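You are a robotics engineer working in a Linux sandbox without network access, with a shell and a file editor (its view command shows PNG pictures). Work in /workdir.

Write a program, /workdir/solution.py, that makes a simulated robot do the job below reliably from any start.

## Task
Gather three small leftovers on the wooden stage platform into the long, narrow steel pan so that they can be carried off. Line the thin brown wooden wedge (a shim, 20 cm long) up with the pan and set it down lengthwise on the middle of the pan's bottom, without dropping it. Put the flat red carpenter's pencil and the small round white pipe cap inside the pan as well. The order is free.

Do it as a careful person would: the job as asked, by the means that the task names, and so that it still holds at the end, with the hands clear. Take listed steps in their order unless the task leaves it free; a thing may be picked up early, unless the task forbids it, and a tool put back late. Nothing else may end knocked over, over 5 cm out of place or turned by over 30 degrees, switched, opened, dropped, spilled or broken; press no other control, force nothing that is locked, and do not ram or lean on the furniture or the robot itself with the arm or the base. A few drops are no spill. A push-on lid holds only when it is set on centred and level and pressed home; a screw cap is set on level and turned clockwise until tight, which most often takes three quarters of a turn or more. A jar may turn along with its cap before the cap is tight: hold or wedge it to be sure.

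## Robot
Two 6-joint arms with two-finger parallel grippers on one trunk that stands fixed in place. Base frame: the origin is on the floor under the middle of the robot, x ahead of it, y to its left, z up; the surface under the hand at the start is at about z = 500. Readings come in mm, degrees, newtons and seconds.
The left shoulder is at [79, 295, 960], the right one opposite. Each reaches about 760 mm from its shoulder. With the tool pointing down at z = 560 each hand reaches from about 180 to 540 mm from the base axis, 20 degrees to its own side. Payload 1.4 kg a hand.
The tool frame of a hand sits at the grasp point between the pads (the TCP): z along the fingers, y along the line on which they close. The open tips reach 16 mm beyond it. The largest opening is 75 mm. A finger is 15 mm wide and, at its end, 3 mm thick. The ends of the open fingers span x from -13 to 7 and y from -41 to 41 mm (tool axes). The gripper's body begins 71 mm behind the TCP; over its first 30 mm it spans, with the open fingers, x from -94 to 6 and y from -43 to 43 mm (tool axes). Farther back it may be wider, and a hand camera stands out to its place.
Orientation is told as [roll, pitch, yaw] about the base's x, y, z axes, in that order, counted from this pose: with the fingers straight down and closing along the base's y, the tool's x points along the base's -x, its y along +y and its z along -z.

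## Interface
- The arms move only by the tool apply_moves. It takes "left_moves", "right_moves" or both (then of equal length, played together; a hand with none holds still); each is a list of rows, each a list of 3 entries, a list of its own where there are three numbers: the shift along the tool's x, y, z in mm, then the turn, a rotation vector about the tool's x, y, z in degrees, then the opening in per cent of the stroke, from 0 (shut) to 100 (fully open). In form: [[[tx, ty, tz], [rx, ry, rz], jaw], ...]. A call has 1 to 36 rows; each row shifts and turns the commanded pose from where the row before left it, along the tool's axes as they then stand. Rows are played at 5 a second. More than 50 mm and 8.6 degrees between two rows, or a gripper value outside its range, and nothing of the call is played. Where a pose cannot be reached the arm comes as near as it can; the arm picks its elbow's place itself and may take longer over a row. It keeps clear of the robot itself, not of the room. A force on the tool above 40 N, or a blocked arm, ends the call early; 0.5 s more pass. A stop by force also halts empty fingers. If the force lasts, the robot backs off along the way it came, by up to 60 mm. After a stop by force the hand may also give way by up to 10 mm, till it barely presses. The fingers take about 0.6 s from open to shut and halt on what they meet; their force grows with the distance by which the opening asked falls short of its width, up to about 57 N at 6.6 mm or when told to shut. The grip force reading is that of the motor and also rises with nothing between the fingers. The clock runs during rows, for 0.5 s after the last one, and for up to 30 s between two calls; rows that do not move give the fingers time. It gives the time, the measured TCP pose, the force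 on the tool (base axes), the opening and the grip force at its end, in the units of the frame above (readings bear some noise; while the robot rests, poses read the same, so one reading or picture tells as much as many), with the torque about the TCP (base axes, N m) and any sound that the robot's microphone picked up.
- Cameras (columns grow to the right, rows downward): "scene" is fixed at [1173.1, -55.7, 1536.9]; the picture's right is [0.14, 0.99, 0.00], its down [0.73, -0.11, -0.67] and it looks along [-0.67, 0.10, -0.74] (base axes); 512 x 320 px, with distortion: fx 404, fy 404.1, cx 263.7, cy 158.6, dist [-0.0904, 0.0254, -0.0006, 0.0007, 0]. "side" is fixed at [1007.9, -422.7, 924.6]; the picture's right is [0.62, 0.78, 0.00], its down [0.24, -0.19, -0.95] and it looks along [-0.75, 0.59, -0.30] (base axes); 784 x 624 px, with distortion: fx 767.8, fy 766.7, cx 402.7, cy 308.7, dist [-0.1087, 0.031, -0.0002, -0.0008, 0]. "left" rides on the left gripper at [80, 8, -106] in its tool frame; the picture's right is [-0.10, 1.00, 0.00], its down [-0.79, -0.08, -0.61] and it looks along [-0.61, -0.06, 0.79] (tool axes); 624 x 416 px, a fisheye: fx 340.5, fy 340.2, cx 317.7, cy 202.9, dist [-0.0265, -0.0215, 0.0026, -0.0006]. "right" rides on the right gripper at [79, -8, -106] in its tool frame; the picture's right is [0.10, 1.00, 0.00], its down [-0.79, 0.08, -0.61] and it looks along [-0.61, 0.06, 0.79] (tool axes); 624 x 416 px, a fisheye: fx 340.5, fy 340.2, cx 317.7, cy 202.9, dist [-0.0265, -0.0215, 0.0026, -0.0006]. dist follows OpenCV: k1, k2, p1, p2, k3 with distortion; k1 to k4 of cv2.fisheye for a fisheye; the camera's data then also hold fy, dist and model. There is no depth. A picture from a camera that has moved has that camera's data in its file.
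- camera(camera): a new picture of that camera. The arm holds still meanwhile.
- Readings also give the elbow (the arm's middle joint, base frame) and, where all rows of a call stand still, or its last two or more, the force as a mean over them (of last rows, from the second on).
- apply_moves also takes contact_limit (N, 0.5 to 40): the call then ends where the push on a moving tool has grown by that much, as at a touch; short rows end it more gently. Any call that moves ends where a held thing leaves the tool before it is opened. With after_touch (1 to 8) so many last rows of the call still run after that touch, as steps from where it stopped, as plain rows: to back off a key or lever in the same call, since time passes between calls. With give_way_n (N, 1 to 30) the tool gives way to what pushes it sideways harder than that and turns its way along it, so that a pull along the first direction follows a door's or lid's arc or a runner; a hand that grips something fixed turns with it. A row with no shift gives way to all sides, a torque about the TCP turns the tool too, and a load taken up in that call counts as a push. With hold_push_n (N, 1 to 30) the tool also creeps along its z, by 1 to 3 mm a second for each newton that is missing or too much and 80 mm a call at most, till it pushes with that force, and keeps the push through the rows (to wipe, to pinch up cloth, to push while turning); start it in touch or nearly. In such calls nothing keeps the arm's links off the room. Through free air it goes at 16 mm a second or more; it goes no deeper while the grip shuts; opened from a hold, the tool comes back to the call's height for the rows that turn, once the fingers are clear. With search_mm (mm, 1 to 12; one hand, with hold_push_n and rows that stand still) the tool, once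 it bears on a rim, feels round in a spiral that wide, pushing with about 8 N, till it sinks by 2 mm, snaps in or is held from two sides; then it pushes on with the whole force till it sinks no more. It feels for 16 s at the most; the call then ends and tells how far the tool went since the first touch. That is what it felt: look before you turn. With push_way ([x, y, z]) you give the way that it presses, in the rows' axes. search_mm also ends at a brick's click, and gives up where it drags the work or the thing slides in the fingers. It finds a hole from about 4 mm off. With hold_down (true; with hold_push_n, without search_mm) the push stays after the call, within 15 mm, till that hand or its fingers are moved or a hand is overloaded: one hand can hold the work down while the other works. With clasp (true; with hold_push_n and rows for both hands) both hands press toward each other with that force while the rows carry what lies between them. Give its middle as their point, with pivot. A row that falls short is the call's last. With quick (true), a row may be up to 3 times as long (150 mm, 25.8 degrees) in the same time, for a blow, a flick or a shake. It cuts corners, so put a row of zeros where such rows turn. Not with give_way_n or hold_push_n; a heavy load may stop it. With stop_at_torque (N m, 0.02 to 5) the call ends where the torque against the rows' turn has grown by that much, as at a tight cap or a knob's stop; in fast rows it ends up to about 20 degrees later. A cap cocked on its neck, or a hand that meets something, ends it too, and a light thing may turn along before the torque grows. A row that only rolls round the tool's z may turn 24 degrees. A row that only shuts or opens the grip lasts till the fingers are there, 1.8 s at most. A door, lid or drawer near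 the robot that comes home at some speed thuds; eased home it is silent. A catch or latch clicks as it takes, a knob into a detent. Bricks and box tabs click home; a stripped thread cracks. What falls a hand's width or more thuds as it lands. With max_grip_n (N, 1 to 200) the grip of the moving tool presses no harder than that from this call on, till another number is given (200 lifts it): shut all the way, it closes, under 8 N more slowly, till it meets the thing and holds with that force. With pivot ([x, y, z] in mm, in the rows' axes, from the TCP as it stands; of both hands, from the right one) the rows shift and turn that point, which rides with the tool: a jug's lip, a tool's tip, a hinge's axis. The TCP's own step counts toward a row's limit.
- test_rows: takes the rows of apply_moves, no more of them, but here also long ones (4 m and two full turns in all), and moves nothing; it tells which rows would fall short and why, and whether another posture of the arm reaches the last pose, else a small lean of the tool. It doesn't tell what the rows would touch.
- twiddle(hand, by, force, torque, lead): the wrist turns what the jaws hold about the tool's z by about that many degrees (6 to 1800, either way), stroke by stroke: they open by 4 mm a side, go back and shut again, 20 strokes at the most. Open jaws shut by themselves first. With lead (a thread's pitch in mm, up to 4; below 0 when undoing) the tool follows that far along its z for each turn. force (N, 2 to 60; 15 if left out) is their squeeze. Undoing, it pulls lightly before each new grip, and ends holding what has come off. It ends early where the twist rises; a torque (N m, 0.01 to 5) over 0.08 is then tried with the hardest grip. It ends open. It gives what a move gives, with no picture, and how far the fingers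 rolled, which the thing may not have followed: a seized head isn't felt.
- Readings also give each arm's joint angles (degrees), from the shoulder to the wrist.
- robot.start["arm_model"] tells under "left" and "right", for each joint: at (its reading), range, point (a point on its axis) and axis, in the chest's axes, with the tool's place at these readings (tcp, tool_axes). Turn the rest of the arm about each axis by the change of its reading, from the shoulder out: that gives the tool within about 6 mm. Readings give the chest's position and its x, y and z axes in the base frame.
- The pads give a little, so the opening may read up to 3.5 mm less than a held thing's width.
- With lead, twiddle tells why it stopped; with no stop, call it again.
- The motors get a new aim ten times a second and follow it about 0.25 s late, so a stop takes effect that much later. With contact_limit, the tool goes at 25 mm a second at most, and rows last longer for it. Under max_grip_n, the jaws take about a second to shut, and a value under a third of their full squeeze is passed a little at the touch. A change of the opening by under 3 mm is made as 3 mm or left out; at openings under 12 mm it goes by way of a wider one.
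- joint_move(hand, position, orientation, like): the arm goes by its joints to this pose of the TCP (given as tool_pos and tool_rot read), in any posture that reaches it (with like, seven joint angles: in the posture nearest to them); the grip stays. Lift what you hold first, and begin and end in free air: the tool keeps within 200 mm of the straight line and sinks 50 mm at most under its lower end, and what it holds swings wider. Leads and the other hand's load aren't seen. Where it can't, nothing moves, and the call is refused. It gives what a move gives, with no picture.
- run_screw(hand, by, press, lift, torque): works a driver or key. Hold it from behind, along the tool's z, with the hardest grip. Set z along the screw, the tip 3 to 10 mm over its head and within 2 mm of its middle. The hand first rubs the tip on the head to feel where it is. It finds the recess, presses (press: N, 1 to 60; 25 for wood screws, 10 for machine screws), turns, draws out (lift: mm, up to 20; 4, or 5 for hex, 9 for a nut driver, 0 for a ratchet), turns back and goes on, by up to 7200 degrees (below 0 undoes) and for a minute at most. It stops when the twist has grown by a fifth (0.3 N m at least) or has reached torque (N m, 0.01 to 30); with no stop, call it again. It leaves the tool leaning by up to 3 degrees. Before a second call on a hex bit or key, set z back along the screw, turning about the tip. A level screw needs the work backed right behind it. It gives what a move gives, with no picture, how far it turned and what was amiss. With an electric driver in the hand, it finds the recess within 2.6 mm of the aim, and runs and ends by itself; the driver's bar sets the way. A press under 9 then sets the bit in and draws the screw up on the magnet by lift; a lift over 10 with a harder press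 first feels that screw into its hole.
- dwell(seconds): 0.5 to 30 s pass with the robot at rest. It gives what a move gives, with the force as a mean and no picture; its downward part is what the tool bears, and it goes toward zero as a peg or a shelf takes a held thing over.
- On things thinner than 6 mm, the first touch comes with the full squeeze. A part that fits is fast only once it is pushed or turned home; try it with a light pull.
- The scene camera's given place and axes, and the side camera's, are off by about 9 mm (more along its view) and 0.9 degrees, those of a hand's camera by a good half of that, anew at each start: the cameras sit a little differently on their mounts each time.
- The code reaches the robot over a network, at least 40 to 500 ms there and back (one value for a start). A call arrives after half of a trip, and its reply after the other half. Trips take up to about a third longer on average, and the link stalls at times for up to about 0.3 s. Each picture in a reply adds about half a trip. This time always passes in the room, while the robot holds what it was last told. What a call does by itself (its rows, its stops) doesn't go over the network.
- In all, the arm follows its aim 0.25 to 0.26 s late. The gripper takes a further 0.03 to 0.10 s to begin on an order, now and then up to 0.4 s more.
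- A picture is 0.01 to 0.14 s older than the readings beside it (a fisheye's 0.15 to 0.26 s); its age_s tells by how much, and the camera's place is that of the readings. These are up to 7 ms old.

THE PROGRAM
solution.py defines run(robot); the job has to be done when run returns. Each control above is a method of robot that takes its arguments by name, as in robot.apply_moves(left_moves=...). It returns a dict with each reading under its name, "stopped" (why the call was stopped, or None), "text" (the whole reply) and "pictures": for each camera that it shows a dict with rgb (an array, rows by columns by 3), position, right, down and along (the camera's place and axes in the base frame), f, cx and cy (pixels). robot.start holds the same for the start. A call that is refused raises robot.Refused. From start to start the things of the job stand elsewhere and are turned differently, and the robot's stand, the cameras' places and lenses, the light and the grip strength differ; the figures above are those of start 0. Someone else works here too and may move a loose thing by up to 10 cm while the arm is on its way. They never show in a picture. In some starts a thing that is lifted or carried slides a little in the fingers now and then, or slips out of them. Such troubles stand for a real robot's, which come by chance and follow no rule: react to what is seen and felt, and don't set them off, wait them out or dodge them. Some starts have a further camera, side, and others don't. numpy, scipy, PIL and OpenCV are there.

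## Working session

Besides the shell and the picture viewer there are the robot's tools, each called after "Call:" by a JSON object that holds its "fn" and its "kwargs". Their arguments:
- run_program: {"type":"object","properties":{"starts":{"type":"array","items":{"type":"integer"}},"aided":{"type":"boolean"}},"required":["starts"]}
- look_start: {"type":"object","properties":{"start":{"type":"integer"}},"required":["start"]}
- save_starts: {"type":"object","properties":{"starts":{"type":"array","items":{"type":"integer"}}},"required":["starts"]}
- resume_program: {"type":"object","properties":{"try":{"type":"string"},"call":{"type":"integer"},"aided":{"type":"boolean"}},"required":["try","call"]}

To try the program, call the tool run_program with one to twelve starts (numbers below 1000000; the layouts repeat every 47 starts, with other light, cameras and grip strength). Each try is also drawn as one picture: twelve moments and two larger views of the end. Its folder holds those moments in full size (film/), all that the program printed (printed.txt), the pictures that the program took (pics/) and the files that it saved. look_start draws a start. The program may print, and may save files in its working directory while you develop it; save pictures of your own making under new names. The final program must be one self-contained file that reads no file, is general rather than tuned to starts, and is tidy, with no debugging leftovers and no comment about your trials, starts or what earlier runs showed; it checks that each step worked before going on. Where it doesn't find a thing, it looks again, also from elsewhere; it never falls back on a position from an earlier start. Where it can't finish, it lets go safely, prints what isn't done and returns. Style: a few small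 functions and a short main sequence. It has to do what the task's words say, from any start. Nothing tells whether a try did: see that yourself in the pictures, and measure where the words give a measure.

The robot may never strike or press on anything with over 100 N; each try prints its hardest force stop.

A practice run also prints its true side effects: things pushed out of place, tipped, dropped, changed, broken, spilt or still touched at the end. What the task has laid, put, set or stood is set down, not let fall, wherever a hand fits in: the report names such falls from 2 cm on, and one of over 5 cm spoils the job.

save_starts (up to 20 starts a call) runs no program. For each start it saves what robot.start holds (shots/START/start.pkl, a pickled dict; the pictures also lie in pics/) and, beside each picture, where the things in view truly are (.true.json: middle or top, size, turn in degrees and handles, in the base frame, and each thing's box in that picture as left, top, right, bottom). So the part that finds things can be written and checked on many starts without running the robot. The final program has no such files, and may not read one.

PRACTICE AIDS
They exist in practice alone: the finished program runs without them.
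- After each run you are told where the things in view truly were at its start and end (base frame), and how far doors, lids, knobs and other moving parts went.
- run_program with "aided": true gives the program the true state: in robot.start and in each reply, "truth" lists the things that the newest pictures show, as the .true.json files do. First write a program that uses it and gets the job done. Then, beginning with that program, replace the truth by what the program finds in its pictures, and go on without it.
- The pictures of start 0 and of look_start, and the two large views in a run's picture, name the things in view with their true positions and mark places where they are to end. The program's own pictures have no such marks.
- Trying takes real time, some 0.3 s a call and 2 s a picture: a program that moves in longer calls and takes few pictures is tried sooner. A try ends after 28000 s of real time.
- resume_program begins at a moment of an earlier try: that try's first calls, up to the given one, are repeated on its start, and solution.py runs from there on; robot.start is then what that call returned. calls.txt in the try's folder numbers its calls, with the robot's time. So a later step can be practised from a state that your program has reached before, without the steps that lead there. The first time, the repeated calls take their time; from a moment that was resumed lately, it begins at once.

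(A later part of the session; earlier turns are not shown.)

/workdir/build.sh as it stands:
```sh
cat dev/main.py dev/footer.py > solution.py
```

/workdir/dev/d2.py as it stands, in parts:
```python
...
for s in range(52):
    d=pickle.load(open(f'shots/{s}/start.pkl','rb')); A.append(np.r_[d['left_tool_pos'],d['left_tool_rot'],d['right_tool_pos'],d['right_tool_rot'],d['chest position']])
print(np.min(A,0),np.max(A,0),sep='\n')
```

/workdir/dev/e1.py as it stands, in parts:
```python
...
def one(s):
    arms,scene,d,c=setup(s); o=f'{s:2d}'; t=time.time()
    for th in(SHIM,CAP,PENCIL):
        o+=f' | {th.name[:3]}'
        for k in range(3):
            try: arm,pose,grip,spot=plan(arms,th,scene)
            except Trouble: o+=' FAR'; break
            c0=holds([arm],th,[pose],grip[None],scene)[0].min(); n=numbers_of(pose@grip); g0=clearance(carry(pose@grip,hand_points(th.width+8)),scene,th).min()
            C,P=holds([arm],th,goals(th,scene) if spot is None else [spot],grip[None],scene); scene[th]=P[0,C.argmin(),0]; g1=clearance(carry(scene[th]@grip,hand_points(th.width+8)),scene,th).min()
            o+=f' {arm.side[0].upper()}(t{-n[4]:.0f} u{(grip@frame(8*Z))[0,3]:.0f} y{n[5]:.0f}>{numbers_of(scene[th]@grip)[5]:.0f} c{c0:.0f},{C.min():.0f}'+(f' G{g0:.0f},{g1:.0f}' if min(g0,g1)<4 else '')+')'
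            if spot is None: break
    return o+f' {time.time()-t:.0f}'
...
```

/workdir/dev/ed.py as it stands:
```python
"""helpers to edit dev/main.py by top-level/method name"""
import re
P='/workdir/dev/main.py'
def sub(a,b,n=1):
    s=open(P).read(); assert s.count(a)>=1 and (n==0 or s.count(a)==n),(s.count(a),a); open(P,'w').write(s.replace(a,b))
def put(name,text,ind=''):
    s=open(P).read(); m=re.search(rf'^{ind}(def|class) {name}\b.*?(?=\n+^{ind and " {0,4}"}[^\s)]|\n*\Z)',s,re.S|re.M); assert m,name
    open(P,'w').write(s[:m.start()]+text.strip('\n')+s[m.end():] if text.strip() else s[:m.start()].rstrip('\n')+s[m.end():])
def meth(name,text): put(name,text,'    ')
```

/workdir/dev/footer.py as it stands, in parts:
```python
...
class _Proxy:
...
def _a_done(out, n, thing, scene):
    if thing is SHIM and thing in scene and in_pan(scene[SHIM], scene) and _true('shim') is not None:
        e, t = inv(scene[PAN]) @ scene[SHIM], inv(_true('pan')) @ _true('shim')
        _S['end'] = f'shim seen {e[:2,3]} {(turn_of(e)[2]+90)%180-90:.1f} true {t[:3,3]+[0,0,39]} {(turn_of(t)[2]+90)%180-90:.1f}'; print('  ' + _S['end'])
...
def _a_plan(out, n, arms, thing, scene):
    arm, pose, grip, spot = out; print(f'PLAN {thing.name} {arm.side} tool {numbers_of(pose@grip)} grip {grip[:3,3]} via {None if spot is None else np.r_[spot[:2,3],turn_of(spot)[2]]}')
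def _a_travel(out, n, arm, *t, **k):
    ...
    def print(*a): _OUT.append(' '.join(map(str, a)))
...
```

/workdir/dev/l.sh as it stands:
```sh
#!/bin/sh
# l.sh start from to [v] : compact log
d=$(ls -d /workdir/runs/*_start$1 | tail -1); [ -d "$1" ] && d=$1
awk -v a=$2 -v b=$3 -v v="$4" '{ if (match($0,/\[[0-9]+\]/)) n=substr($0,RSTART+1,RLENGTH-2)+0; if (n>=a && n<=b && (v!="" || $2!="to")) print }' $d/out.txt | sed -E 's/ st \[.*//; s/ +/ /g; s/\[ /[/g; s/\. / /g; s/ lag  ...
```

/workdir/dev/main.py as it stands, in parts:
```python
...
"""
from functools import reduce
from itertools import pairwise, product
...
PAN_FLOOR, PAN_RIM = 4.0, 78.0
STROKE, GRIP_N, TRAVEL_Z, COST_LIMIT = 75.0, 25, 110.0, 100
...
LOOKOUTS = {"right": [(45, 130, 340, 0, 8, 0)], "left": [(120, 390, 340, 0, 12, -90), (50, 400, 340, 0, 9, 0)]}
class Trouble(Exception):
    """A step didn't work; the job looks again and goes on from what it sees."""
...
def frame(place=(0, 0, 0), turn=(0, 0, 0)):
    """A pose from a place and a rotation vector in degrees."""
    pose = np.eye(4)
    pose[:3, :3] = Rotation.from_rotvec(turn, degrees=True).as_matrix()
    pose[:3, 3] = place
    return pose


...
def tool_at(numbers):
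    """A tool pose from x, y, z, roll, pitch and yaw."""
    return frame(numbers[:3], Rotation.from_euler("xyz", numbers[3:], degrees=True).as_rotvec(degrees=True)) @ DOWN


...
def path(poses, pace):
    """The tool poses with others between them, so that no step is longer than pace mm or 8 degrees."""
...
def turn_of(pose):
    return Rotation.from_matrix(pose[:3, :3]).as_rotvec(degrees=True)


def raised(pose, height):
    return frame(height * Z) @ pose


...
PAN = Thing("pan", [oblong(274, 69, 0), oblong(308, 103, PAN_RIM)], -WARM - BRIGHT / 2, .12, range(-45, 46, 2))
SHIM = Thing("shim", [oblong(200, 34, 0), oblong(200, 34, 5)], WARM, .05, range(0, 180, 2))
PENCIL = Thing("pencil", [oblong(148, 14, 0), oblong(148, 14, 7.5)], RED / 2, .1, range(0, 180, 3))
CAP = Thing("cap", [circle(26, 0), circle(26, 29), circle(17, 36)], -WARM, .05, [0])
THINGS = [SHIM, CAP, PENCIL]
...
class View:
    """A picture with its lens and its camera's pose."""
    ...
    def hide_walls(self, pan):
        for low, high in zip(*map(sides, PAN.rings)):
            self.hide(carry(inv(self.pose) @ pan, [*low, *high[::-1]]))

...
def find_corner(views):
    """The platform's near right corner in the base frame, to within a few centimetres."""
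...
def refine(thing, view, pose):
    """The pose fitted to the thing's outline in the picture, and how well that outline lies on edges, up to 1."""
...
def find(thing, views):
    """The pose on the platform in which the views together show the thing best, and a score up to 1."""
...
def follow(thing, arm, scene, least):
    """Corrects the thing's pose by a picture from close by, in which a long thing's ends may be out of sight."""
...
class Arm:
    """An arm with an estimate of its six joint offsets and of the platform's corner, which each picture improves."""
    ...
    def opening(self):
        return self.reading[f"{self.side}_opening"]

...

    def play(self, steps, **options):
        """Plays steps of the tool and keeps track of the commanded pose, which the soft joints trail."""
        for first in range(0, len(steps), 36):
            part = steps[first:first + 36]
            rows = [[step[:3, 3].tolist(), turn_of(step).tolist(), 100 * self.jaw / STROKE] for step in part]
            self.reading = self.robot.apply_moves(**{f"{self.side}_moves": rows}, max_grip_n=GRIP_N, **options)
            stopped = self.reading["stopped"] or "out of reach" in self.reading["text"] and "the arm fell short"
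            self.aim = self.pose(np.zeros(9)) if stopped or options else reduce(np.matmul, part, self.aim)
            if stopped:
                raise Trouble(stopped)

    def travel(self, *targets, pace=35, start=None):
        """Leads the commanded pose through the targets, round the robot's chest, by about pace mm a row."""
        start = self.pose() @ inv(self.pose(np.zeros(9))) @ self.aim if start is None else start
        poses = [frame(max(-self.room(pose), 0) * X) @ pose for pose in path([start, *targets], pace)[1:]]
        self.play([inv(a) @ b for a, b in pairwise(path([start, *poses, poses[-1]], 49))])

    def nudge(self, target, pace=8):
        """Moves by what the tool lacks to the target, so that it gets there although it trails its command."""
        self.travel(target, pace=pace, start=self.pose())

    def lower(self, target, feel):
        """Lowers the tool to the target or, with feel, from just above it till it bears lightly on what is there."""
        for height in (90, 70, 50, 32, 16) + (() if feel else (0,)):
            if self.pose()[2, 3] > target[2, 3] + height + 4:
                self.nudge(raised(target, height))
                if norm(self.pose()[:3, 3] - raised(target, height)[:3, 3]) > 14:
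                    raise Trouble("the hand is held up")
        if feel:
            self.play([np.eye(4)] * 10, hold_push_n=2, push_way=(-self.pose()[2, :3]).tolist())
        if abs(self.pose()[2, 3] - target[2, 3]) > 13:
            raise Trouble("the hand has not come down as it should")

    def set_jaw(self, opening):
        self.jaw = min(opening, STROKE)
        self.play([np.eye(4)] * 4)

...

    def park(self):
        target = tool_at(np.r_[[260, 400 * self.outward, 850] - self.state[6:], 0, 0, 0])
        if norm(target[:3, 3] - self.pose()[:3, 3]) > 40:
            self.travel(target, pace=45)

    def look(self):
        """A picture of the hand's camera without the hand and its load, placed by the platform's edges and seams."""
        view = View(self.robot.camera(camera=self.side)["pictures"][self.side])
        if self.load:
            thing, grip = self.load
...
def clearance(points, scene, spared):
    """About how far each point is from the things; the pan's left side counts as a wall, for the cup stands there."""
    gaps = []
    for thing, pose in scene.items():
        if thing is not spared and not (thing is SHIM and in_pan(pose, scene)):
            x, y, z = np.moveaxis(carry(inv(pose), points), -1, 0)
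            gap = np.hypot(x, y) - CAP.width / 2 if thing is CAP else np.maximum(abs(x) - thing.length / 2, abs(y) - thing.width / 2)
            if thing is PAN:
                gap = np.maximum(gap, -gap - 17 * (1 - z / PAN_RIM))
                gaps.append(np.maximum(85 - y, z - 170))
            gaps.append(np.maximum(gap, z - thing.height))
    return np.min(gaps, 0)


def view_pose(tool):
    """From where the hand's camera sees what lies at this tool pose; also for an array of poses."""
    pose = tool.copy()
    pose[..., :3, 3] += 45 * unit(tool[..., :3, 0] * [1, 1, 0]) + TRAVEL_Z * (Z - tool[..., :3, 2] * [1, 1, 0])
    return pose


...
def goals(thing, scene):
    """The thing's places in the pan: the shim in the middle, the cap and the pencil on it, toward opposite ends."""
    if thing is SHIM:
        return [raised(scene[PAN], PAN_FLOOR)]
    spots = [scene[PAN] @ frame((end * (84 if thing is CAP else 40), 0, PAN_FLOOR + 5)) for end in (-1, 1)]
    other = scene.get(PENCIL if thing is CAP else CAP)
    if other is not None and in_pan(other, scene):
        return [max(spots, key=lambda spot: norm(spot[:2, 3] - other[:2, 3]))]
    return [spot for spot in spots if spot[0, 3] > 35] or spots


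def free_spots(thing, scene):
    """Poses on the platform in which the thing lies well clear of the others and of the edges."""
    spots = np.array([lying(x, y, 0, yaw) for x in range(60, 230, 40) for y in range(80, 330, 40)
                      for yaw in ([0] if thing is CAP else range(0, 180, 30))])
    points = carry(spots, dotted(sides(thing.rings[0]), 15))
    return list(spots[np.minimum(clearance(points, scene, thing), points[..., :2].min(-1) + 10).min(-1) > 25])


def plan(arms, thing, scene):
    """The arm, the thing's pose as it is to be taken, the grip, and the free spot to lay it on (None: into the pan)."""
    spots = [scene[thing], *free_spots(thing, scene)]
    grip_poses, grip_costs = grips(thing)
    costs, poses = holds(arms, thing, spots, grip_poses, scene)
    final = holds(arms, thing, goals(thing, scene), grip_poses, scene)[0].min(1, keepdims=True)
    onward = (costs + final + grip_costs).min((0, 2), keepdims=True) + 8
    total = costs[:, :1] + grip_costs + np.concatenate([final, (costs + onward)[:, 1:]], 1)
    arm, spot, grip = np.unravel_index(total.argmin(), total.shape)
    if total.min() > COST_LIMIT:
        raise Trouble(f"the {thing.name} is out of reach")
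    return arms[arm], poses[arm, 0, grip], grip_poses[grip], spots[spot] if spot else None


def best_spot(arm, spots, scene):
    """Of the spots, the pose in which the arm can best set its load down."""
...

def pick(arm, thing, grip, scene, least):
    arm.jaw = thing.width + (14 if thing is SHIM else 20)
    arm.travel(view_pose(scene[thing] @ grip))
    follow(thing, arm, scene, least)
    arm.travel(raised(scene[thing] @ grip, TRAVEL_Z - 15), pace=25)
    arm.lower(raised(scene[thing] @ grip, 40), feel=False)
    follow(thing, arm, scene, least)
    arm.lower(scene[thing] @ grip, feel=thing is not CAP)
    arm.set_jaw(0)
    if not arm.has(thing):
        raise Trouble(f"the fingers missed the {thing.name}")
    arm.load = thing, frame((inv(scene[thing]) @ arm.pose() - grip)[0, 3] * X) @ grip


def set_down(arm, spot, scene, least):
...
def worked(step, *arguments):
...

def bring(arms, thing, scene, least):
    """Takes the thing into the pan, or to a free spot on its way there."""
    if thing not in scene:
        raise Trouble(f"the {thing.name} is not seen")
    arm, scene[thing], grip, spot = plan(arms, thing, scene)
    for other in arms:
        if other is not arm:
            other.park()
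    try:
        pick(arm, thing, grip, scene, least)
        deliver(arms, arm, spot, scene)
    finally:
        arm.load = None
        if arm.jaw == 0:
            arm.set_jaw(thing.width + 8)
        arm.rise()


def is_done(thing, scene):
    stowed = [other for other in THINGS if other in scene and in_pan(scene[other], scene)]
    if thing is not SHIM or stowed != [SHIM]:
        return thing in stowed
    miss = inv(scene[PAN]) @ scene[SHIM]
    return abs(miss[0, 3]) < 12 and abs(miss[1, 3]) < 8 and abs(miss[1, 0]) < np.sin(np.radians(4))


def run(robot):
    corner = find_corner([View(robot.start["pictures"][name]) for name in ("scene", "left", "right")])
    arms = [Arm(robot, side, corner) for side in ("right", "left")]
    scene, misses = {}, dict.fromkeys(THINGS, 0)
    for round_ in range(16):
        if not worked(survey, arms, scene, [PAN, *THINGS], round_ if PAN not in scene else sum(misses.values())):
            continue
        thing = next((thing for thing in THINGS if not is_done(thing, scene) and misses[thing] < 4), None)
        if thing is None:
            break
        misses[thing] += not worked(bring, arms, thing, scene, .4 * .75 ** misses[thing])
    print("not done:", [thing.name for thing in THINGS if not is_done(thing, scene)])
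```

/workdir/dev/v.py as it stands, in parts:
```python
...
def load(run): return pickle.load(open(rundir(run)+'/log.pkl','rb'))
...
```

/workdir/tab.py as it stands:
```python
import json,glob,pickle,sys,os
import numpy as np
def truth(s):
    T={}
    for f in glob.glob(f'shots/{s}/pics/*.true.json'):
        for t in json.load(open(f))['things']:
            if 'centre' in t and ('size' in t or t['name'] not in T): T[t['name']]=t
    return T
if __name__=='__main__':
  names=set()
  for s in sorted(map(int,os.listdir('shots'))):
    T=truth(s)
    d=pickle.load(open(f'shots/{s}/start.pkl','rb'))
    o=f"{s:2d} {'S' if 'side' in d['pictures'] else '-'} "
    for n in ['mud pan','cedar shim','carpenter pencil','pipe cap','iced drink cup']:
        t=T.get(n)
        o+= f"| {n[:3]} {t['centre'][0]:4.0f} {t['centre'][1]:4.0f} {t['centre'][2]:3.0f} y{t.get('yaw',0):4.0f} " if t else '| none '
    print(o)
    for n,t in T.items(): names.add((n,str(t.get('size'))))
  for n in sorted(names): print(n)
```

Call:
{"fn": "run_program", "kwargs": {"starts": [1,4,7,16], "aided": true}}

```text
start 1: the program ran to its end; ended at 70 s after 61 calls; force stops 0; side effects: none; picture: runs/013_start1/film.png
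truly, at the start (base frame, mm): cedar shim middle [574.0, -6.0, 504.0], turned -6.0 degrees; mud pan top [519.0, 112.0, 504.0], turned -3.0 degrees; carpenter pencil middle [430.0, -178.0, 504.0], turned -137.0 degrees; mud pan middle [519.0, 112.0, 539.0], turned -3.0 degrees; pipe cap middle [606.0, -153.0, 518.0], turned -139.0 degrees; drink cup lid middle [450.0, 300.0, 663.0], turned 160.0 degrees; iced drink cup middle [450.0, 300.0, 580.0], turned 160.0 degrees
truly, at the end (base frame, mm): cedar shim middle [500.0, -53.0, 504.0], turned -6.0 degrees; mud pan top [519.0, 112.0, 504.0], turned -3.0 degrees; carpenter pencil middle [430.0, -178.0, 504.0], turned -137.0 degrees; mud pan middle [519.0, 112.0, 539.0], turned -3.0 degrees; pipe cap middle [606.0, -153.0, 518.0], turned -139.0 degrees; drink cup lid middle [450.0, 300.0, 663.0], turned 160.0 degrees; iced drink cup middle [450.0, 300.0, 580.0], turned 160.0 degrees; baseboard offcut middle [730.0, 150.0, 506.0], turned 177.0 degrees
bring: the shim is not where it was
survey: the arm fell short
survey: the arm fell short
survey: the arm fell short
survey: the arm fell short
survey: the arm fell short
survey: the arm fell short
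survey: the arm fell short
survey: the arm fell short
survey: the arm fell short
survey: the arm fell short
survey: the arm fell short
survey: the arm fell short
survey: the arm fell short
survey: the arm fell short
survey: the arm fell short
not done: ['shim', 'cap', 'pencil']
END calls 61 real 112 cpu 16 None

start 4: the program ran to its end; ended at 258 s after 142 calls; force stops 0; side effects: none; picture: runs/013_start4/film.png
truly, at the start (base frame, mm): cedar shim middle [445.0, 28.0, 504.0], turned -177.0 degrees; mud pan top [459.0, 155.0, 504.0], turned -10.0 degrees; carpenter pencil middle [383.0, -144.0, 504.0], turned 75.0 degrees; mud pan middle [459.0, 155.0, 539.0], turned -10.0 degrees; pipe cap middle [499.0, -85.0, 518.0], turned 90.0 degrees; drink cup lid middle [450.0, 350.0, 663.0], turned 160.0 degrees; iced drink cup middle [450.0, 350.0, 580.0], turned 160.0 degrees; baseboard offcut middle [730.0, 200.0, 506.0], turned 177.0 degrees
truly, at the end (base frame, mm): cedar shim middle [466.0, 153.0, 508.0], turned 170.0 degrees; mud pan top [459.0, 155.0, 504.0], turned -10.0 degrees; carpenter pencil middle [383.0, -144.0, 504.0], turned 75.0 degrees; mud pan middle [459.0, 155.0, 539.0], turned -10.0 degrees; pipe cap middle [536.0, 143.0, 525.0], turned 37.0 degrees; lumber offcut middle [800.0, -130.0, 519.0], turned 163.0 degrees
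survey: the pan is not seen
bring: the hand is held up
set_down: the hand is held up
bring: the pencil is not where it was
survey: the arm fell short
survey: the arm fell short
survey: the arm fell short
survey: the arm fell short
survey: the arm fell short
survey: the arm fell short
survey: the arm fell short
survey: the arm fell short
survey: the arm fell short
survey: the arm fell short
not done: ['pencil']
END calls 142 real 391 cpu 42 shim seen [-45.8  -0.1] -0.8 true [ 7.2 -0.8  8. ] 0.0

start 7: the program ran to its end; ended at 188 s after 126 calls; force stops 0; side effects: pipe cap was dropped, not set down; picture: runs/013_start7/film.png
truly, at the start (base frame, mm): cedar shim middle [499.0, -68.0, 504.0], turned -76.0 degrees; mud pan top [530.0, 130.0, 504.0], turned 180.0 degrees; carpenter pencil middle [585.0, -220.0, 504.0], turned 159.0 degrees; mud pan middle [530.0, 130.0, 539.0], turned 180.0 degrees; pipe cap middle [586.0, -3.0, 518.0], turned -178.0 degrees; drink cup lid middle [450.0, 300.0, 663.0], turned 160.0 degrees; iced drink cup middle [450.0, 300.0, 580.0], turned 160.0 degrees
truly, at the end (base frame, mm): cedar shim middle [532.0, 131.0, 508.0], turned 0.0 degrees; mud pan top [532.0, 130.0, 504.0], turned 180.0 degrees; carpenter pencil middle [585.0, -220.0, 504.0], turned 159.0 degrees; mud pan middle [532.0, 130.0, 539.0], turned 180.0 degrees; pipe cap middle [165.0, 57.0, 64.0], turned -8.0 degrees; drink cup lid middle [450.0, 300.0, 663.0], turned 160.0 degrees; iced drink cup middle [450.0, 300.0, 580.0], turned 160.0 degrees; baseboard offcut middle [730.0, 150.0, 506.0], turned 177.0 degrees
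set_down: the hand is held up
set_down: the arm fell short
survey: the arm fell short
set_down: the arm fell short
survey: the arm fell short
set_down: the arm fell short
bring: the cap has not been set down
bring: the cap is not seen
bring: the cap is not seen
bring: the cap is not seen
survey: the arm fell short
survey: the arm fell short
survey: the arm fell short
survey: the arm fell short
survey: the arm fell short
survey: the arm fell short
survey: the arm fell short
survey: the arm fell short
survey: the arm fell short
survey: the arm fell short
survey: the arm fell short
not done: ['cap', 'pencil']
END calls 126 real 328 cpu 40 shim seen [-0.2  0.7] 0.3 true [ 0. -1.  8.] 0.0

start 16: the program ran to its end; ended at 215 s after 120 calls; force stops 0; side effects: none; picture: runs/013_start16/film.png
truly, at the start (base frame, mm): cedar shim middle [497.0, 23.0, 504.0], turned 3.0 degrees; mud pan top [420.0, 119.0, 504.0], turned 180.0 degrees; carpenter pencil middle [367.0, -187.0, 504.0], turned -30.0 degrees; mud pan middle [420.0, 119.0, 539.0], turned 180.0 degrees; pipe cap middle [654.0, -14.0, 518.0], turned 109.0 degrees; drink cup lid middle [400.0, 300.0, 663.0], turned 160.0 degrees; iced drink cup middle [400.0, 300.0, 580.0], turned 160.0 degrees
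truly, at the end (base frame, mm): cedar shim middle [423.0, 126.0, 508.0], turned -1.0 degrees; mud pan top [419.0, 124.0, 504.0], turned -180.0 degrees; carpenter pencil middle [367.0, -187.0, 504.0], turned -30.0 degrees; mud pan middle [419.0, 124.0, 539.0], turned -180.0 degrees; pipe cap middle [654.0, -14.0, 518.0], turned 109.0 degrees; drink cup lid middle [400.0, 300.0, 663.0], turned 160.0 degrees; iced drink cup middle [400.0, 300.0, 580.0], turned 160.0 degrees
survey: the pan is not seen
survey: the pan is not seen
survey: the pan is not seen
survey: the pan is not seen
survey: the pan is not seen
survey: the pan is not seen
survey: the pan is not seen
survey: the pan is not seen
survey: the pan is not seen
survey: the pan is not seen
survey: the pan is not seen
survey: the pan is not seen
survey: the pan is not seen
survey: the pan is not seen
survey: the pan is not seen
not done: ['cap', 'pencil']
END calls 120 real 318 cpu 37 shim seen [0. 0.] 0.0 true [-4. -2.  8.] -1.0
```

```bash
cd /workdir && sh dev/l.sh 1 0 24 v; python - <<'E'
import sys; sys.path[:0]=['dev']
from v import *
for r in ('1','4','7'):
    st,c,LOG=load(r); k=0
    for e in LOG:
        if e[0]=='move' and 'out of reach' in e[3]['text'] and k<3:
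            k+=1; t=e[3]['text']; i=t.index('out of reach'); side='left' if 'left_moves' in e[2] else 'right'; print(r,e[1],side,len(e[2][side+'_moves']),e[3][side+'_tool_pos'],e[3][side+'_tool_rot'],t[max(0,i-100):i+200].replace('\n',' | '))
E
```

```text
 [1] to [45 130 340 0 8 0.] miss [0.8 -1.9 2.3 -0.1 -0.9 0.2] F [-3.9, -2.1, 1.0]
[2] look right at [20.4 116.1 346.7 0.9 9.8 -3 ]
 [3] to [120 390 340 0 12 -90.] miss [-0.4 2.3 3.9 -0.1 -0.5 0.6] F [-3.1, 3.5, 0.0]
[4] look left at [95 381.5 348.3 2.1 10.9 -89 ]
 [5] to [50 400 340 0 9 0.] miss [1 1.9 -4.8 1.3 0.7 -0.4] F [4.8, -3.3, -1.6]
[6] look left at [48.8 400.7 334.5 1.3 9.8 -0.8]
 [6] find pan [168 380.] y-3 sc 0.64 err [2.4 -1.9] 0.0 tz 39
 [6] find shim [222.5 265 ] y172 sc 0.67 err [1.6 1.2] -2.0 tz 4
 [6] find cap [252.5 117.5] y0 sc 0.72 err [-0.1 -0.5] 0.0 tz 18
 [6] find pencil [82.5 97.5] y42 sc 0.60 err [2 -0.1] -1.0 tz 4
PLAN shim left tool [175.1 268 15.7 0 -35 -6.4] grip [-44.6 0 15.7] via None
 [7] to [-85.7 -128.4 350.6 0 0 0 ] miss [11.9 5.6 -4 1.7 -1 0.2] F [3.1, -0.8, -0.1]
 [8] to [67.7 280 125.7 0 -35 -6.4] miss [-4.6 -4.4 9.8 -1.9 0.2 1.4] F [-0.5, 1.3, 2.8]
[9] look left at [62.6 276.2 134.6 -1.2 -34.6 -5 ]
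 [9] follow shim d [-2.1 -2 ] 0.1 sc 0.63 err [-3.3 -3.1] -0.3 tz 4
 [10] to [172.8 266.2 110.7 -0 -35 -6.3] miss [2.2 -1.5 4.1 -0.2 -0.6 0.6] F [-4.3, 3.0, 3.2]
 [11] to [172.8 266.2 105.7 -0 -35 -6.3] miss [-1 0.6 -0.8 0.4 0.1 -0.1] F [-3.9, 2.9, 2.4]
 [12] to [172.8 266.2 87.7 -0 -35 -6.3] miss [1.1 -2.2 0.6 -0.5 -0.2 -0.2] F [-5.3, 3.6, 3.2]
 [13] to [172.8 266.2 71.7 -0 -35 -6.3] miss [-3 2.1 -1.2 0.4 0.4 -0.4] F [-5.1, 2.6, 3.6]
 [14] to [172.8 266.2 55.7 -0 -35 -6.3] miss [0.5 -0.6 -0.2 -0.1 -0 0 ] F [-5.6, 2.8, 3.8]
 [14] low miss [0.5 -0.5 -0.2] [0.1 -0 -0 ] F [-5.6, 2.8, 3.8]
[15] look left at [171.3 264.9 54.9 0.1 -34.9 -6.6]
 [15] follow shim d [1.8 -20.5] -0.2 sc 0.24 err [67.1 30.9] -0.5 tz 4
 [16] to [171.3 264.9 126 0.1 -34.9 -6.6] miss [-2.6 1.6 -7.8 0.3 0.6 -0.3] F [3.6, -3.2, -3.3]
bring: the shim is not where it was
 [17] to [60 80 340 0 8 0.] miss [-7.7 -4.9 -0.7 -1.2 0.7 -0.3] F [-5.3, -1.7, -0.6]
[18] look right at [52.3 75.4 339.5 -1.2 8.6 -0.2]
survey: the arm fell short
 [20] to [60 80 340 0 8 0.] miss [0.5 -0.4 3.4 -0.1 -0.5 -0.2] F [-4.4, -1.8, 0.8]
[21] look right at [60 79.7 343.2 -0.1 7.6 -0.2]
survey: the arm fell short
 [23] to [60 80 340 0 8 0.] miss [0.9 -0.1 2.3 -0.1 -0.4 -0.2] F [-4.5, -1.7, 0.4]
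[24] look right at [61 79.9 342.4 -0.1 7.6 -0.2]
survey: the arm fell short
1 19 left 18 [501.8, 48.8, 739.9] [-2.0, -4.2, -55.7] oint angles: [30.6, 85.8, 0.0, 17.2, 74.0, 86.4, -25.1] | left_elbow: [303.9, 155.9, 978.8] | left hand out of reach, approached as far as the arm can: row 11 (row 11: the arm can't take that pose from this posture; short by 11.0 mm and 5.0 degrees) | right_tool_pos: [407.1, -191.1, 835.6] | right_tool_rot:
1 22 left 8 [504.4, 49.8, 747.4] [-1.3, -4.4, -58.3] oint angles: [30.6, 84.9, 0.0, 17.4, 74.5, 86.8, -27.6] | left_elbow: [302.9, 155.9, 983.8] | left hand out of reach, approached as far as the arm can: row 1 (row 1: the arm can't take that pose from this posture; short by 7.0 mm and 3.0 degrees) | right_tool_pos: [414.9, -186.6, 839.4] | right_tool_rot: [-
1 25 left 8 [511.7, 47.1, 774.5] [0.3, -6.1, -60.6] oint angles: [30.8, 82.5, 0.0, 15.8, 76.2, 87.2, -29.7] | left_elbow: [301.9, 155.9, 994.0] | left hand out of reach, approached as far as the arm can: row 1 (row 1: the arm can't take that pose from this posture; short by 7.0 mm and 3.0 degrees) | right_tool_pos: [416.1, -186.5, 838.6] | right_tool_rot: [-
4 133 right 9 [365.5, -166.9, 817.9] [-0.8, 1.1, -0.3]  angles: [21.0, 32.3, 0.0, 101.5, 47.6, 90.3, 21.2] | right_elbow: [210.1, -242.0, 1183.0] | right hand out of reach, approached as far as the arm can: row 6 (row 6: the arm would meet the other arm; short by 23.0 mm and 1.0 degrees) | right joints allow a turn about the tool's z of: [0.0, -10.0] | chest po
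4 134 right 4 [365.6, -166.9, 817.9] [-0.8, 1.1, -0.3]  angles: [21.0, 32.3, 0.0, 101.4, 47.6, 90.3, 21.2] | right_elbow: [210.1, -242.0, 1183.0] | right hand out of reach, approached as far as the arm can: row 1 (row 1: the arm would meet the other arm; short by 43.0 mm and 1.0 degrees) | right joints allow a turn about the tool's z of: [0.0, -10.0] | chest po
4 135 right 4 [365.6, -166.8, 817.9] [-0.8, 1.1, -0.3]  angles: [21.0, 32.3, 0.0, 101.4, 47.6, 90.3, 21.2] | right_elbow: [210.1, -242.0, 1183.0] | right hand out of reach, approached as far as the arm can: row 1 (row 1: the arm would meet the other arm; short by 44.0 mm and 1.0 degrees) | right joints allow a turn about the tool's z of: [0.0, -10.0] | chest po
7 61 left 17 [419.7, -76.7, 728.3] [-0.7, -25.5, -34.1] oint angles: [46.9, 58.3, 0.0, 77.7, 19.0, 94.7, 11.5] | left_elbow: [227.0, 121.1, 1099.0] | left hand out of reach, approached as far as the arm can: row 9 (row 9: the arm would meet the other arm; short by 10.0 mm and 3.0 degrees) | right_tool_pos: [414.8, -183.5, 832.7] | right_tool_rot: [-1.2, 9.3, 1.0
7 63 right 3 [414.8, -183.5, 832.7] [-1.2, 9.3, 1.0] t angles: [15.9, 47.2, 0.0, 74.2, 67.9, 88.8, 14.7] | right_elbow: [265.8, -241.0, 1138.9] | right hand out of reach, approached as far as the arm can: row 1 (row 1: the arm would meet the other arm; short by 43.0 mm and 1.0 degrees) | right joints allow a turn about the tool's z of: [60.0, 0.0] | chest pos
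7 65 left 9 [419.5, -76.7, 728.1] [-0.7, -25.4, -34.2] oint angles: [46.9, 58.3, 0.0, 77.7, 19.0, 94.7, 11.5] | left_elbow: [227.0, 121.1, 1099.0] | left hand out of reach, approached as far as the arm can: row 1 (row 1: the arm would meet the other arm; short by 20.0 mm and 5.0 degrees) | right_tool_pos: [414.9, -183.4, 832.7] | right_tool_rot: [-1.2, 9.3, 1.0
```

```bash
cd /workdir && sh dev/l.sh 4 0 12 | grep -v PLAN; grep -h "find pan" runs/013_start16/out.txt | head -5; echo; grep -B7 "held up" runs/013_start4/out.txt runs/013_start7/out.txt -h | sed -E 's/ st \[.*//; s/ +/ /g; s/\[ /[/g; s/\. / /g' | cut -c1-150
```

```text
[2] look right at [41.1 119.8 346.8 -1.7 11.4 -0 ]
[4] look left at [115.9 402.1 336.4 -0.4 13.3 -88 ]
[6] look left at [48.1 399.1 334.1 1.2 10.6 -0.7]
 [6] find pan [108 376.] y-9 sc 0.50 err [2 1.4] 1.0 tz 39
 [6] find shim [90 250.] y2 sc 0.47 err [1.6 -2.1] -1.0 tz 4
 [6] find cap [145 137.5] y0 sc 0.69 err [2.5 0.8] 0.0 tz 18
 [6] find pencil [27.5 70 ] y75 sc 0.56 err [3.6 0.6] 0.0 tz 4
[9] look left at [21.3 241.5 132.5 -0.5 -10.1 3.9]
 [9] follow shim d [0.7 -3.5] 0.1 sc 0.57 err [1.9 -1.4] 0.3 tz 4
  [6] find pan [120. 388.] y1 sc 0.46 err [-3.2  1. ] 1.0 tz 39
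  [36] find pan [120. 392.] y1 sc 0.37 err [-4.2  2. ] 1.0 tz 39
  [42] find pan [120. 392.] y1 sc 0.37 err [-4.2  2. ] 1.0 tz 39
  [48] find pan [120. 392.] y1 sc 0.37 err [-4.2  2. ] 1.0 tz 39
  [54] find pan [120. 392.] y1 sc 0.38 err [-4.2  2. ] 1.0 tz 39

 [42] to [-91.6 619.9 349.7 0 0 0 ] miss [-2.1 -0.3 -18 -0.6 2.2 0.3] lag [-2.4 -0.4 -8.4] F [2.9, 1.2, -2.0]
 [43] to [173.2 101.5 138.7 0 0 130 ] miss [13.9 5.9 6 -0.3 0.3 -0.2] lag [0.8 1 3.4] F [-6.7, -2.8, 3.4]
[44] look right at [190.4 107.3 147.9 -0.1 0.7 129.9]
 [44] follow cap d [-0.1 1.5] 0.0 sc 0.59 err [-0.1 2.6] 0.0 tz 18
 [45] to [143.2 134.9 123.7 0 0 130 ] miss [-1.4 -6.1 -9.7 1.3 0.4 -0 ] lag [-4.1 -5.8 -8.6] F [1.6, 1.0, -2.3]
 [46] to [143.2 134.9 100.7 0 0 130 ] miss [8.2 4.2 13.5 -1.5 0.4 0.1] lag [2.6 -2.1 5.2] F [-0.4, 0.3, 1.9]
 [47] to [151.4 139.2 126 -1.5 0.4 130.1] miss [-6.8 -5.6 -12.1 1.2 -0.1 0 ] lag [-5.8 -5.1 -12.5] F [4.5, 1.6, -3.0]
bring: the hand is held up
--
 [65] to [143.2 135.2 28.7 0 0 120 ] miss [0.6 2 -0.4 -0.1 0.1 0.1] lag [2.6 0.2 4.1] F [-8.0, -5.2, 6.9]
 [65] low miss [1.5 -1.5 -0.4] [0.1 0.1 -0.1] F [-8.0, -5.2, 6.9]
 [66] jaw 0 -> 50.7 26.9N at [143.9 137.4 27.4 0.1 -0.2 119.8] F [4.7, 2.6, 0.4]
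 [67] to [143.9 137.4 126 0.1 -0.2 119.8] miss [-12.5 -8.7 -9.1 1.1 0 -0 ] lag [-4.5 -2.9 -9.1] F [3.7, 2.6, -3.7]
 [68] to [61.5 200 138.7 0 0 0 ] miss [-2.6 -6.2 -6.6 -0.8 0.7 0.1] lag [-3.2 -4.1 -7.7] F [4.9, 3.2, -3.6]
[69] look right at [56.6 193.7 128.5 -0.4 1.4 -0.2]
 [70] to [61.5 200 118.7 0 0 0 ] miss [7.5 4.8 11.6 1 -1.2 0 ] lag [2.9 0.7 4.4] F [-3.1, -3.3, 2.4]
set_down: the hand is held up
--
 [47] to [226.5 270.1 26.9 -0 -50 -9.9] miss [1.7 -1.7 0.6 -0 -0.2 0.2] lag [-0.6 -3.8 -2.3] F [-4.8, 3.8, 5.2]
 [47] low miss [2 -1.4 0.6] [-0.2 -0.2 -0.1] F [-4.8, 3.8, 5.2]
 [48] jaw 0 -> 50.7 24.0N at [228.2 268 27.4 -0.1 -50 -9.8] F [-1.7, 1.6, 3.1]
 [49] to [228.2 268 126 -0.1 -50 -9.8] miss [-15.9 10.5 -21 1.1 1.5 -1.1] lag [-12.8 2.2 -21.1] F [1.5, -1.5, -2.7]
 [50] to [58 203.5 136.9 0 -50 -60 ] miss [-5.6 4.5 -19 1.9 -0.4 -1.4] lag [-10.5 5.8 -20.5] F [1.9, -1.5, -3.6]
[51] look left at [53.1 211.9 114.8 1.9 -49.9 -61.1]
 [52] to [58 203.5 96.9 0 -50 -60 ] miss [7.2 -6.5 14.4 1.6 -1.7 -1.6] lag [-3.9 1.1 -6.4] F [-2.1, 1.8, 3.3]
set_down: the hand is held up
```

```bash
cd /workdir && python - <<'E'
import sys; sys.path.insert(0,'dev')
from ed import *
meth("has","")
meth("play",'''
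    def play(self, steps, **options):
        """Plays steps of the tool and keeps track of the commanded pose, which the soft joints trail."""
        for first in range(0, len(steps), 36):
            part = steps[first:first + 36]
            rows = [[step[:3, 3].tolist(), turn_of(step).tolist(), 100 * self.jaw / STROKE] for step in part]
            self.reading = self.robot.apply_moves(**{f"{self.side}_moves": rows}, max_grip_n=GRIP_N, **options)
            trouble = self.reading["stopped"] or "out of reach" in self.reading["text"] and "the arm fell short"
            self.aim = self.pose(np.zeros(9)) if trouble or options else reduce(np.matmul, part, self.aim)
            if self.load and self.opening() < 3:
                self.load, trouble = None, "the load has slipped out"
            if trouble:
                raise Trouble(trouble)
''')
meth("lower",'''
    def lower(self, target, feel):
        """Lowers the tool to the target or, with feel, from just above it till it bears lightly on what is there."""
        for height in (66, 48, 32, 16) + (() if feel else (0,)):
            if self.pose()[2, 3] > target[2, 3] + height + 4:
                self.nudge(raised(target, height))
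                if norm(self.pose()[:3, 3] - raised(target, height)[:3, 3]) > 15:
                    raise Trouble("the hand is held up")
        if feel:
            self.play([np.eye(4)] * 10, hold_push_n=2, push_way=(-self.pose()[2, :3]).tolist())
        if abs(self.pose()[2, 3] - target[2, 3]) > 13:
            raise Trouble("the hand has not come down as it should")
''')
meth("rise",'''
    def let_go(self):
        self.load = None
        self.set_jaw(self.opening() + 9)

    def rise(self):
        if self.pose()[2, 3] < TRAVEL_Z:
            self.travel(raised(self.pose(), TRAVEL_Z + 25 - self.pose()[2, 3]), pace=20)
''')
meth("park",'''
    def park(self):
        if self.jaw == 0 and not self.load:
            self.let_go()
        self.rise()
        target = tool_at(np.r_[[280, 340 * self.outward, 850] - self.state[6:], 0, 0, 0])
        if norm(target[:3, 3] - self.pose()[:3, 3]) > 40:
            self.travel(target, pace=45)
''')
put("survey",'''
def overview(arms, attempt):
    """Pictures from above the platform, from other places at each attempt; the hands end clear of it."""
    views, shift = [], frame([(0, 0, 0), (10, -40, 0), (0, 40, -20)][attempt % 3])
    for arm in arms:
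        arm.park()
    for arm in arms:
        arm.jaw = 0 if arm.load else STROKE
        for lookout in LOOKOUTS[arm.side]:
            arm.travel(shift @ tool_at(lookout), pace=45)
            views.append(arm.look())
        arm.park()
    return views


def locate(thing, views, least):
    pose, score = find(thing, views)
    return max((refine(thing, view, pose) for view in views), key=lambda seen: seen[1])[0] if score > least else None


def survey(arms, scene, things, attempt):
    """Notes where the pan and the things are. What was put in the pan may be hard to see there."""
    views = overview(arms, attempt)
    pan = locate(PAN, views[1:], .4)
    if pan is None:
        raise Trouble("the pan is not seen")
    stowed = {thing: pan @ inv(scene[PAN]) @ scene[thing] for thing in things if in_pan(thing, scene)}
    scene[PAN] = pan
    for view in views:
        view.hide_walls(pan)
    for thing in things:
        pose = locate(thing, views, .52 if thing in stowed else .4)
        scene[thing] = stowed.get(thing) if pose is None else pose
        if scene[thing] is None:
            del scene[thing]
        elif pose is not None and in_pan(thing, scene):
            scene[thing] = raised(pose, PAN_FLOOR)
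''')
put("in_pan",'''
def in_pan(thing, scene):
    return thing in scene and all(abs((inv(scene[PAN]) @ scene[thing])[:2, 3]) < [PAN.length / 2 - 15, PAN.width / 2 - 10])
''')
sub("not (thing is SHIM and in_pan(pose, scene))","not (thing is SHIM and in_pan(SHIM, scene))")
sub('''    other = scene.get(PENCIL if thing is CAP else CAP)
    if other is not None and in_pan(other, scene):
        return [max(spots, key=lambda spot: norm(spot[:2, 3] - other[:2, 3]))]''','''    other = PENCIL if thing is CAP else CAP
    if in_pan(other, scene):
        return [max(spots, key=lambda spot: norm(spot[:2, 3] - scene[other][:2, 3]))]''')
put("pick",'''
def pick(arm, thing, grip, scene, least):
    arm.jaw = thing.width + (14 if thing is SHIM else 20)
    arm.travel(view_pose(scene[thing] @ grip))
    follow(thing, arm, scene, least)
    arm.travel(raised(scene[thing] @ grip, TRAVEL_Z), raised(scene[thing] @ grip, 80), pace=25)
    arm.lower(raised(scene[thing] @ grip, 40), feel=False)
    follow(thing, arm, scene, least)
    arm.lower(scene[thing] @ grip, feel=thing is not CAP)
    arm.set_jaw(0)
    if not 3 < arm.opening() < thing.width + 6:
        raise Trouble(f"the fingers missed the {thing.name}")
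    arm.load = thing, frame((inv(scene[thing]) @ arm.pose() - grip)[0, 3] * X) @ grip
''')
put("set_down",'''
def set_down(arm, spots, scene, least):
    """Sets the load down on one of the spots or, without any, in the pan."""
    thing, grip = arm.load
    pan, target = scene[PAN], best_spot(arm, spots or goals(thing, scene), scene)
    arm.rise()
    arm.travel(raised(target @ grip, TRAVEL_Z + 5), pace=30)
    if spots:
        arm.look()
    else:
        follow(PAN, arm, scene, least)
        target = scene[PAN] @ inv(pan) @ target
    arm.travel(raised(target @ grip, 85), pace=15)
    arm.lower(target @ grip, feel=True)
    arm.let_go()
    scene[thing] = target
''')
put("deliver","")
put("bring",'''
def bring(arms, thing, scene, least):
    """Takes the thing into the pan, or to a free spot on its way there; if the pan fails it, any free spot will do."""
    if thing not in scene:
        raise Trouble(f"the {thing.name} is not seen")
    arm, scene[thing], grip, spots = plan(arms, thing, scene)
    pick(arm, thing, grip, scene, least)
    for attempt in range(5):
        if worked(set_down, arm, spots, scene, .25 if attempt else .4):
            return
        worked(survey, arms, scene, [], attempt)
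        if not arm.load:
            break
        if spots or attempt:
            spots = free_spots(thing, scene)[attempt % 2::2]
    raise Trouble(f"the {thing.name} has not been set down")
''')
sub("grip_poses[grip], spots[spot] if spot else None","grip_poses[grip], [spots[spot]] if spot else []")
sub("and the free spot to lay it on (None: into the pan).","and a list with the free spot to lay it on, if any.")
sub("if other in scene and in_pan(scene[other], scene)]","if in_pan(other, scene)]")
put("run",'''
def run(robot):
    corner = find_corner([View(robot.start["pictures"][name]) for name in ("scene", "left", "right")])
    arms = [Arm(robot, side, corner) for side in ("right", "left")]
    scene, misses = {}, Counter()
    for _ in range(18):
        if not worked(survey, arms, scene, THINGS, misses.total()):
            misses[PAN] += 1
            continue
        thing = next((thing for thing in THINGS if not is_done(thing, scene) and misses[thing] < 4), None)
        if thing is None or any(arm.load for arm in arms):
            break
        misses[thing] += not worked(bring, arms, thing, scene, .4 * .75 ** misses[thing])
    print("not done:", [thing.name for thing in THINGS if not is_done(thing, scene)])
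''')
sub("from functools import reduce","from collections import Counter\nfrom functools import reduce")
s=open('dev/footer.py').read()
s=s.replace("thing in scene and in_pan(scene[SHIM], scene)","in_pan(SHIM, scene)").replace("{None if spot is None else np.r_[spot[:2,3],turn_of(spot)[2]]}","{[np.r_[p[:2,3],turn_of(p)[2]] for p in spot]}")
open('dev/footer.py','w').write(s)
s=open('dev/e1.py').read().replace("goals(th,scene) if spot is None else [spot]","spot or goals(th,scene)").replace("if spot is None: break","if not spot: break"); open('dev/e1.py','w').write(s)
E
python dev/e1.py 1; sh build.sh; python -c "import solution"; python -m pyflakes dev/main.py 2>/dev/null
```

```text
 1 | shi L(t35 u-40 y-6>-3 c1,8) | cap R(t35 u0 y1>87 c0,1) | pen R(t15 u0 y43>0 c0,0) L(t25 u0 y0>-3 c0,0) 1
```

Call:
{"fn": "run_program", "kwargs": {"starts": [1,4,7,16], "aided": true}}

```text
start 1: the program ran to its end; ended at 301 s after 163 calls; force stops 0; side effects: none; picture: runs/014_start1/film.png
truly, at the start (base frame, mm): cedar shim middle [574.0, -6.0, 504.0], turned -6.0 degrees; mud pan top [519.0, 112.0, 504.0], turned -3.0 degrees; carpenter pencil middle [430.0, -178.0, 504.0], turned -137.0 degrees; mud pan middle [519.0, 112.0, 539.0], turned -3.0 degrees; pipe cap middle [606.0, -153.0, 518.0], turned -139.0 degrees; drink cup lid middle [450.0, 300.0, 663.0], turned 160.0 degrees; iced drink cup middle [450.0, 300.0, 580.0], turned 160.0 degrees
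truly, at the end (base frame, mm): cedar shim middle [531.0, 111.0, 508.0], turned -3.0 degrees; mud pan top [519.0, 113.0, 504.0], turned -3.0 degrees; carpenter pencil middle [573.0, 110.0, 515.0], turned -4.0 degrees; mud pan middle [519.0, 113.0, 539.0], turned -3.0 degrees; pipe cap middle [433.0, 118.0, 524.0], turned -64.0 degrees; drink cup lid middle [450.0, 300.0, 663.0], turned 160.0 degrees; iced drink cup middle [450.0, 300.0, 580.0], turned 160.0 degrees; nail box middle [460.0, 500.0, 535.0], turned -163.0 degrees
not done: []
END calls 163 real 443 cpu 42 shim seen [46.5 -1.1] -0.9 true [12.1 -1.4  8. ] 0.0

start 4: the program ran to its end; ended at 335 s after 170 calls; force stops 0; side effects: none; picture: runs/014_start4/film.png
truly, at the start (base frame, mm): cedar shim middle [445.0, 28.0, 504.0], turned -177.0 degrees; mud pan top [459.0, 155.0, 504.0], turned -10.0 degrees; carpenter pencil middle [383.0, -144.0, 504.0], turned 75.0 degrees; mud pan middle [459.0, 155.0, 539.0], turned -10.0 degrees; pipe cap middle [499.0, -85.0, 518.0], turned 90.0 degrees; drink cup lid middle [450.0, 350.0, 663.0], turned 160.0 degrees; iced drink cup middle [450.0, 350.0, 580.0], turned 160.0 degrees; baseboard offcut middle [730.0, 200.0, 506.0], turned 177.0 degrees
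truly, at the end (base frame, mm): cedar shim middle [469.0, 152.0, 508.0], turned 170.0 degrees; mud pan top [459.0, 155.0, 504.0], turned -10.0 degrees; carpenter pencil middle [419.0, -71.0, 504.0], turned 75.0 degrees; mud pan middle [459.0, 155.0, 539.0], turned -10.0 degrees; pipe cap middle [540.0, 142.0, 525.0], turned 28.0 degrees; drink cup lid middle [450.0, 350.0, 663.0], turned 160.0 degrees; iced drink cup middle [450.0, 350.0, 580.0], turned 160.0 degrees; nail box middle [460.0, 550.0, 535.0], turned -163.0 degrees
bring: the pencil is not where it was
bring: the pencil is not where it was
bring: the pencil is not where it was
bring: the pencil is not where it was
not done: ['pencil']
END calls 170 real 478 cpu 55 shim seen [-43.7  -0.8] -0.5 true [10.4 -1.2  8. ] 0.0

start 7: the program ran to its end; ended at 300 s after 166 calls; force stops 0; side effects: none; picture: runs/014_start7/film.png
truly, at the start (base frame, mm): cedar shim middle [499.0, -68.0, 504.0], turned -76.0 degrees; mud pan top [530.0, 130.0, 504.0], turned 180.0 degrees; carpenter pencil middle [585.0, -220.0, 504.0], turned 159.0 degrees; mud pan middle [530.0, 130.0, 539.0], turned 180.0 degrees; pipe cap middle [586.0, -3.0, 518.0], turned -178.0 degrees; drink cup lid middle [450.0, 300.0, 663.0], turned 160.0 degrees; iced drink cup middle [450.0, 300.0, 580.0], turned 160.0 degrees
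truly, at the end (base frame, mm): cedar shim middle [529.0, 130.0, 508.0], turned -1.0 degrees; mud pan top [528.0, 132.0, 504.0], turned 179.0 degrees; carpenter pencil middle [565.0, 133.0, 515.0], turned 179.0 degrees; mud pan middle [528.0, 132.0, 539.0], turned 179.0 degrees; pipe cap middle [445.0, 136.0, 525.0], turned -67.0 degrees; drink cup lid middle [450.0, 300.0, 663.0], turned 160.0 degrees; iced drink cup middle [450.0, 300.0, 580.0], turned 160.0 degrees; nail box middle [460.0, 500.0, 535.0], turned -163.0 degrees
not done: []
END calls 166 real 444 cpu 43 shim seen [50.5 -3.1] -0.4 true [-1.  2.  8.] 0.0

start 16: the program ran to its end; ended at 290 s after 140 calls; force stops 0; side effects: none; picture: runs/014_start16/film.png
truly, at the start (base frame, mm): cedar shim middle [497.0, 23.0, 504.0], turned 3.0 degrees; mud pan top [420.0, 119.0, 504.0], turned 180.0 degrees; carpenter pencil middle [367.0, -187.0, 504.0], turned -30.0 degrees; mud pan middle [420.0, 119.0, 539.0], turned 180.0 degrees; pipe cap middle [654.0, -14.0, 518.0], turned 109.0 degrees; drink cup lid middle [400.0, 300.0, 663.0], turned 160.0 degrees; iced drink cup middle [400.0, 300.0, 580.0], turned 160.0 degrees
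truly, at the end (base frame, mm): cedar shim middle [422.0, 130.0, 508.0], turned -1.0 degrees; mud pan top [420.0, 123.0, 504.0], turned 180.0 degrees; carpenter pencil middle [450.0, 125.0, 514.0], turned 4.0 degrees; mud pan middle [420.0, 123.0, 539.0], turned 180.0 degrees; pipe cap middle [654.0, -14.0, 518.0], turned 109.0 degrees; drink cup lid middle [400.0, 300.0, 663.0], turned 160.0 degrees; iced drink cup middle [400.0, 300.0, 580.0], turned 160.0 degrees; nail box middle [410.0, 500.0, 535.0], turned -163.0 degrees
truly, parts that move: battery lamp battery latch turns from 0 (shut) to 50 (open) degrees: 0 at the start, 0 to 0 on the way, 0 at the end; battery lamp power button slides from 0 (shut) to 4 (open) mm: -0 at the start, -0 to -0 on the way, -0 at the end
bring: the cap is not where it was
bring: the hand is held up
bring: the arm fell short
bring: the hand has not come down as it should
not done: ['cap']
END calls 140 real 404 cpu 48 shim seen [2.5 4.6] -0.4 true [-2. -7.  8.] -1.0
```

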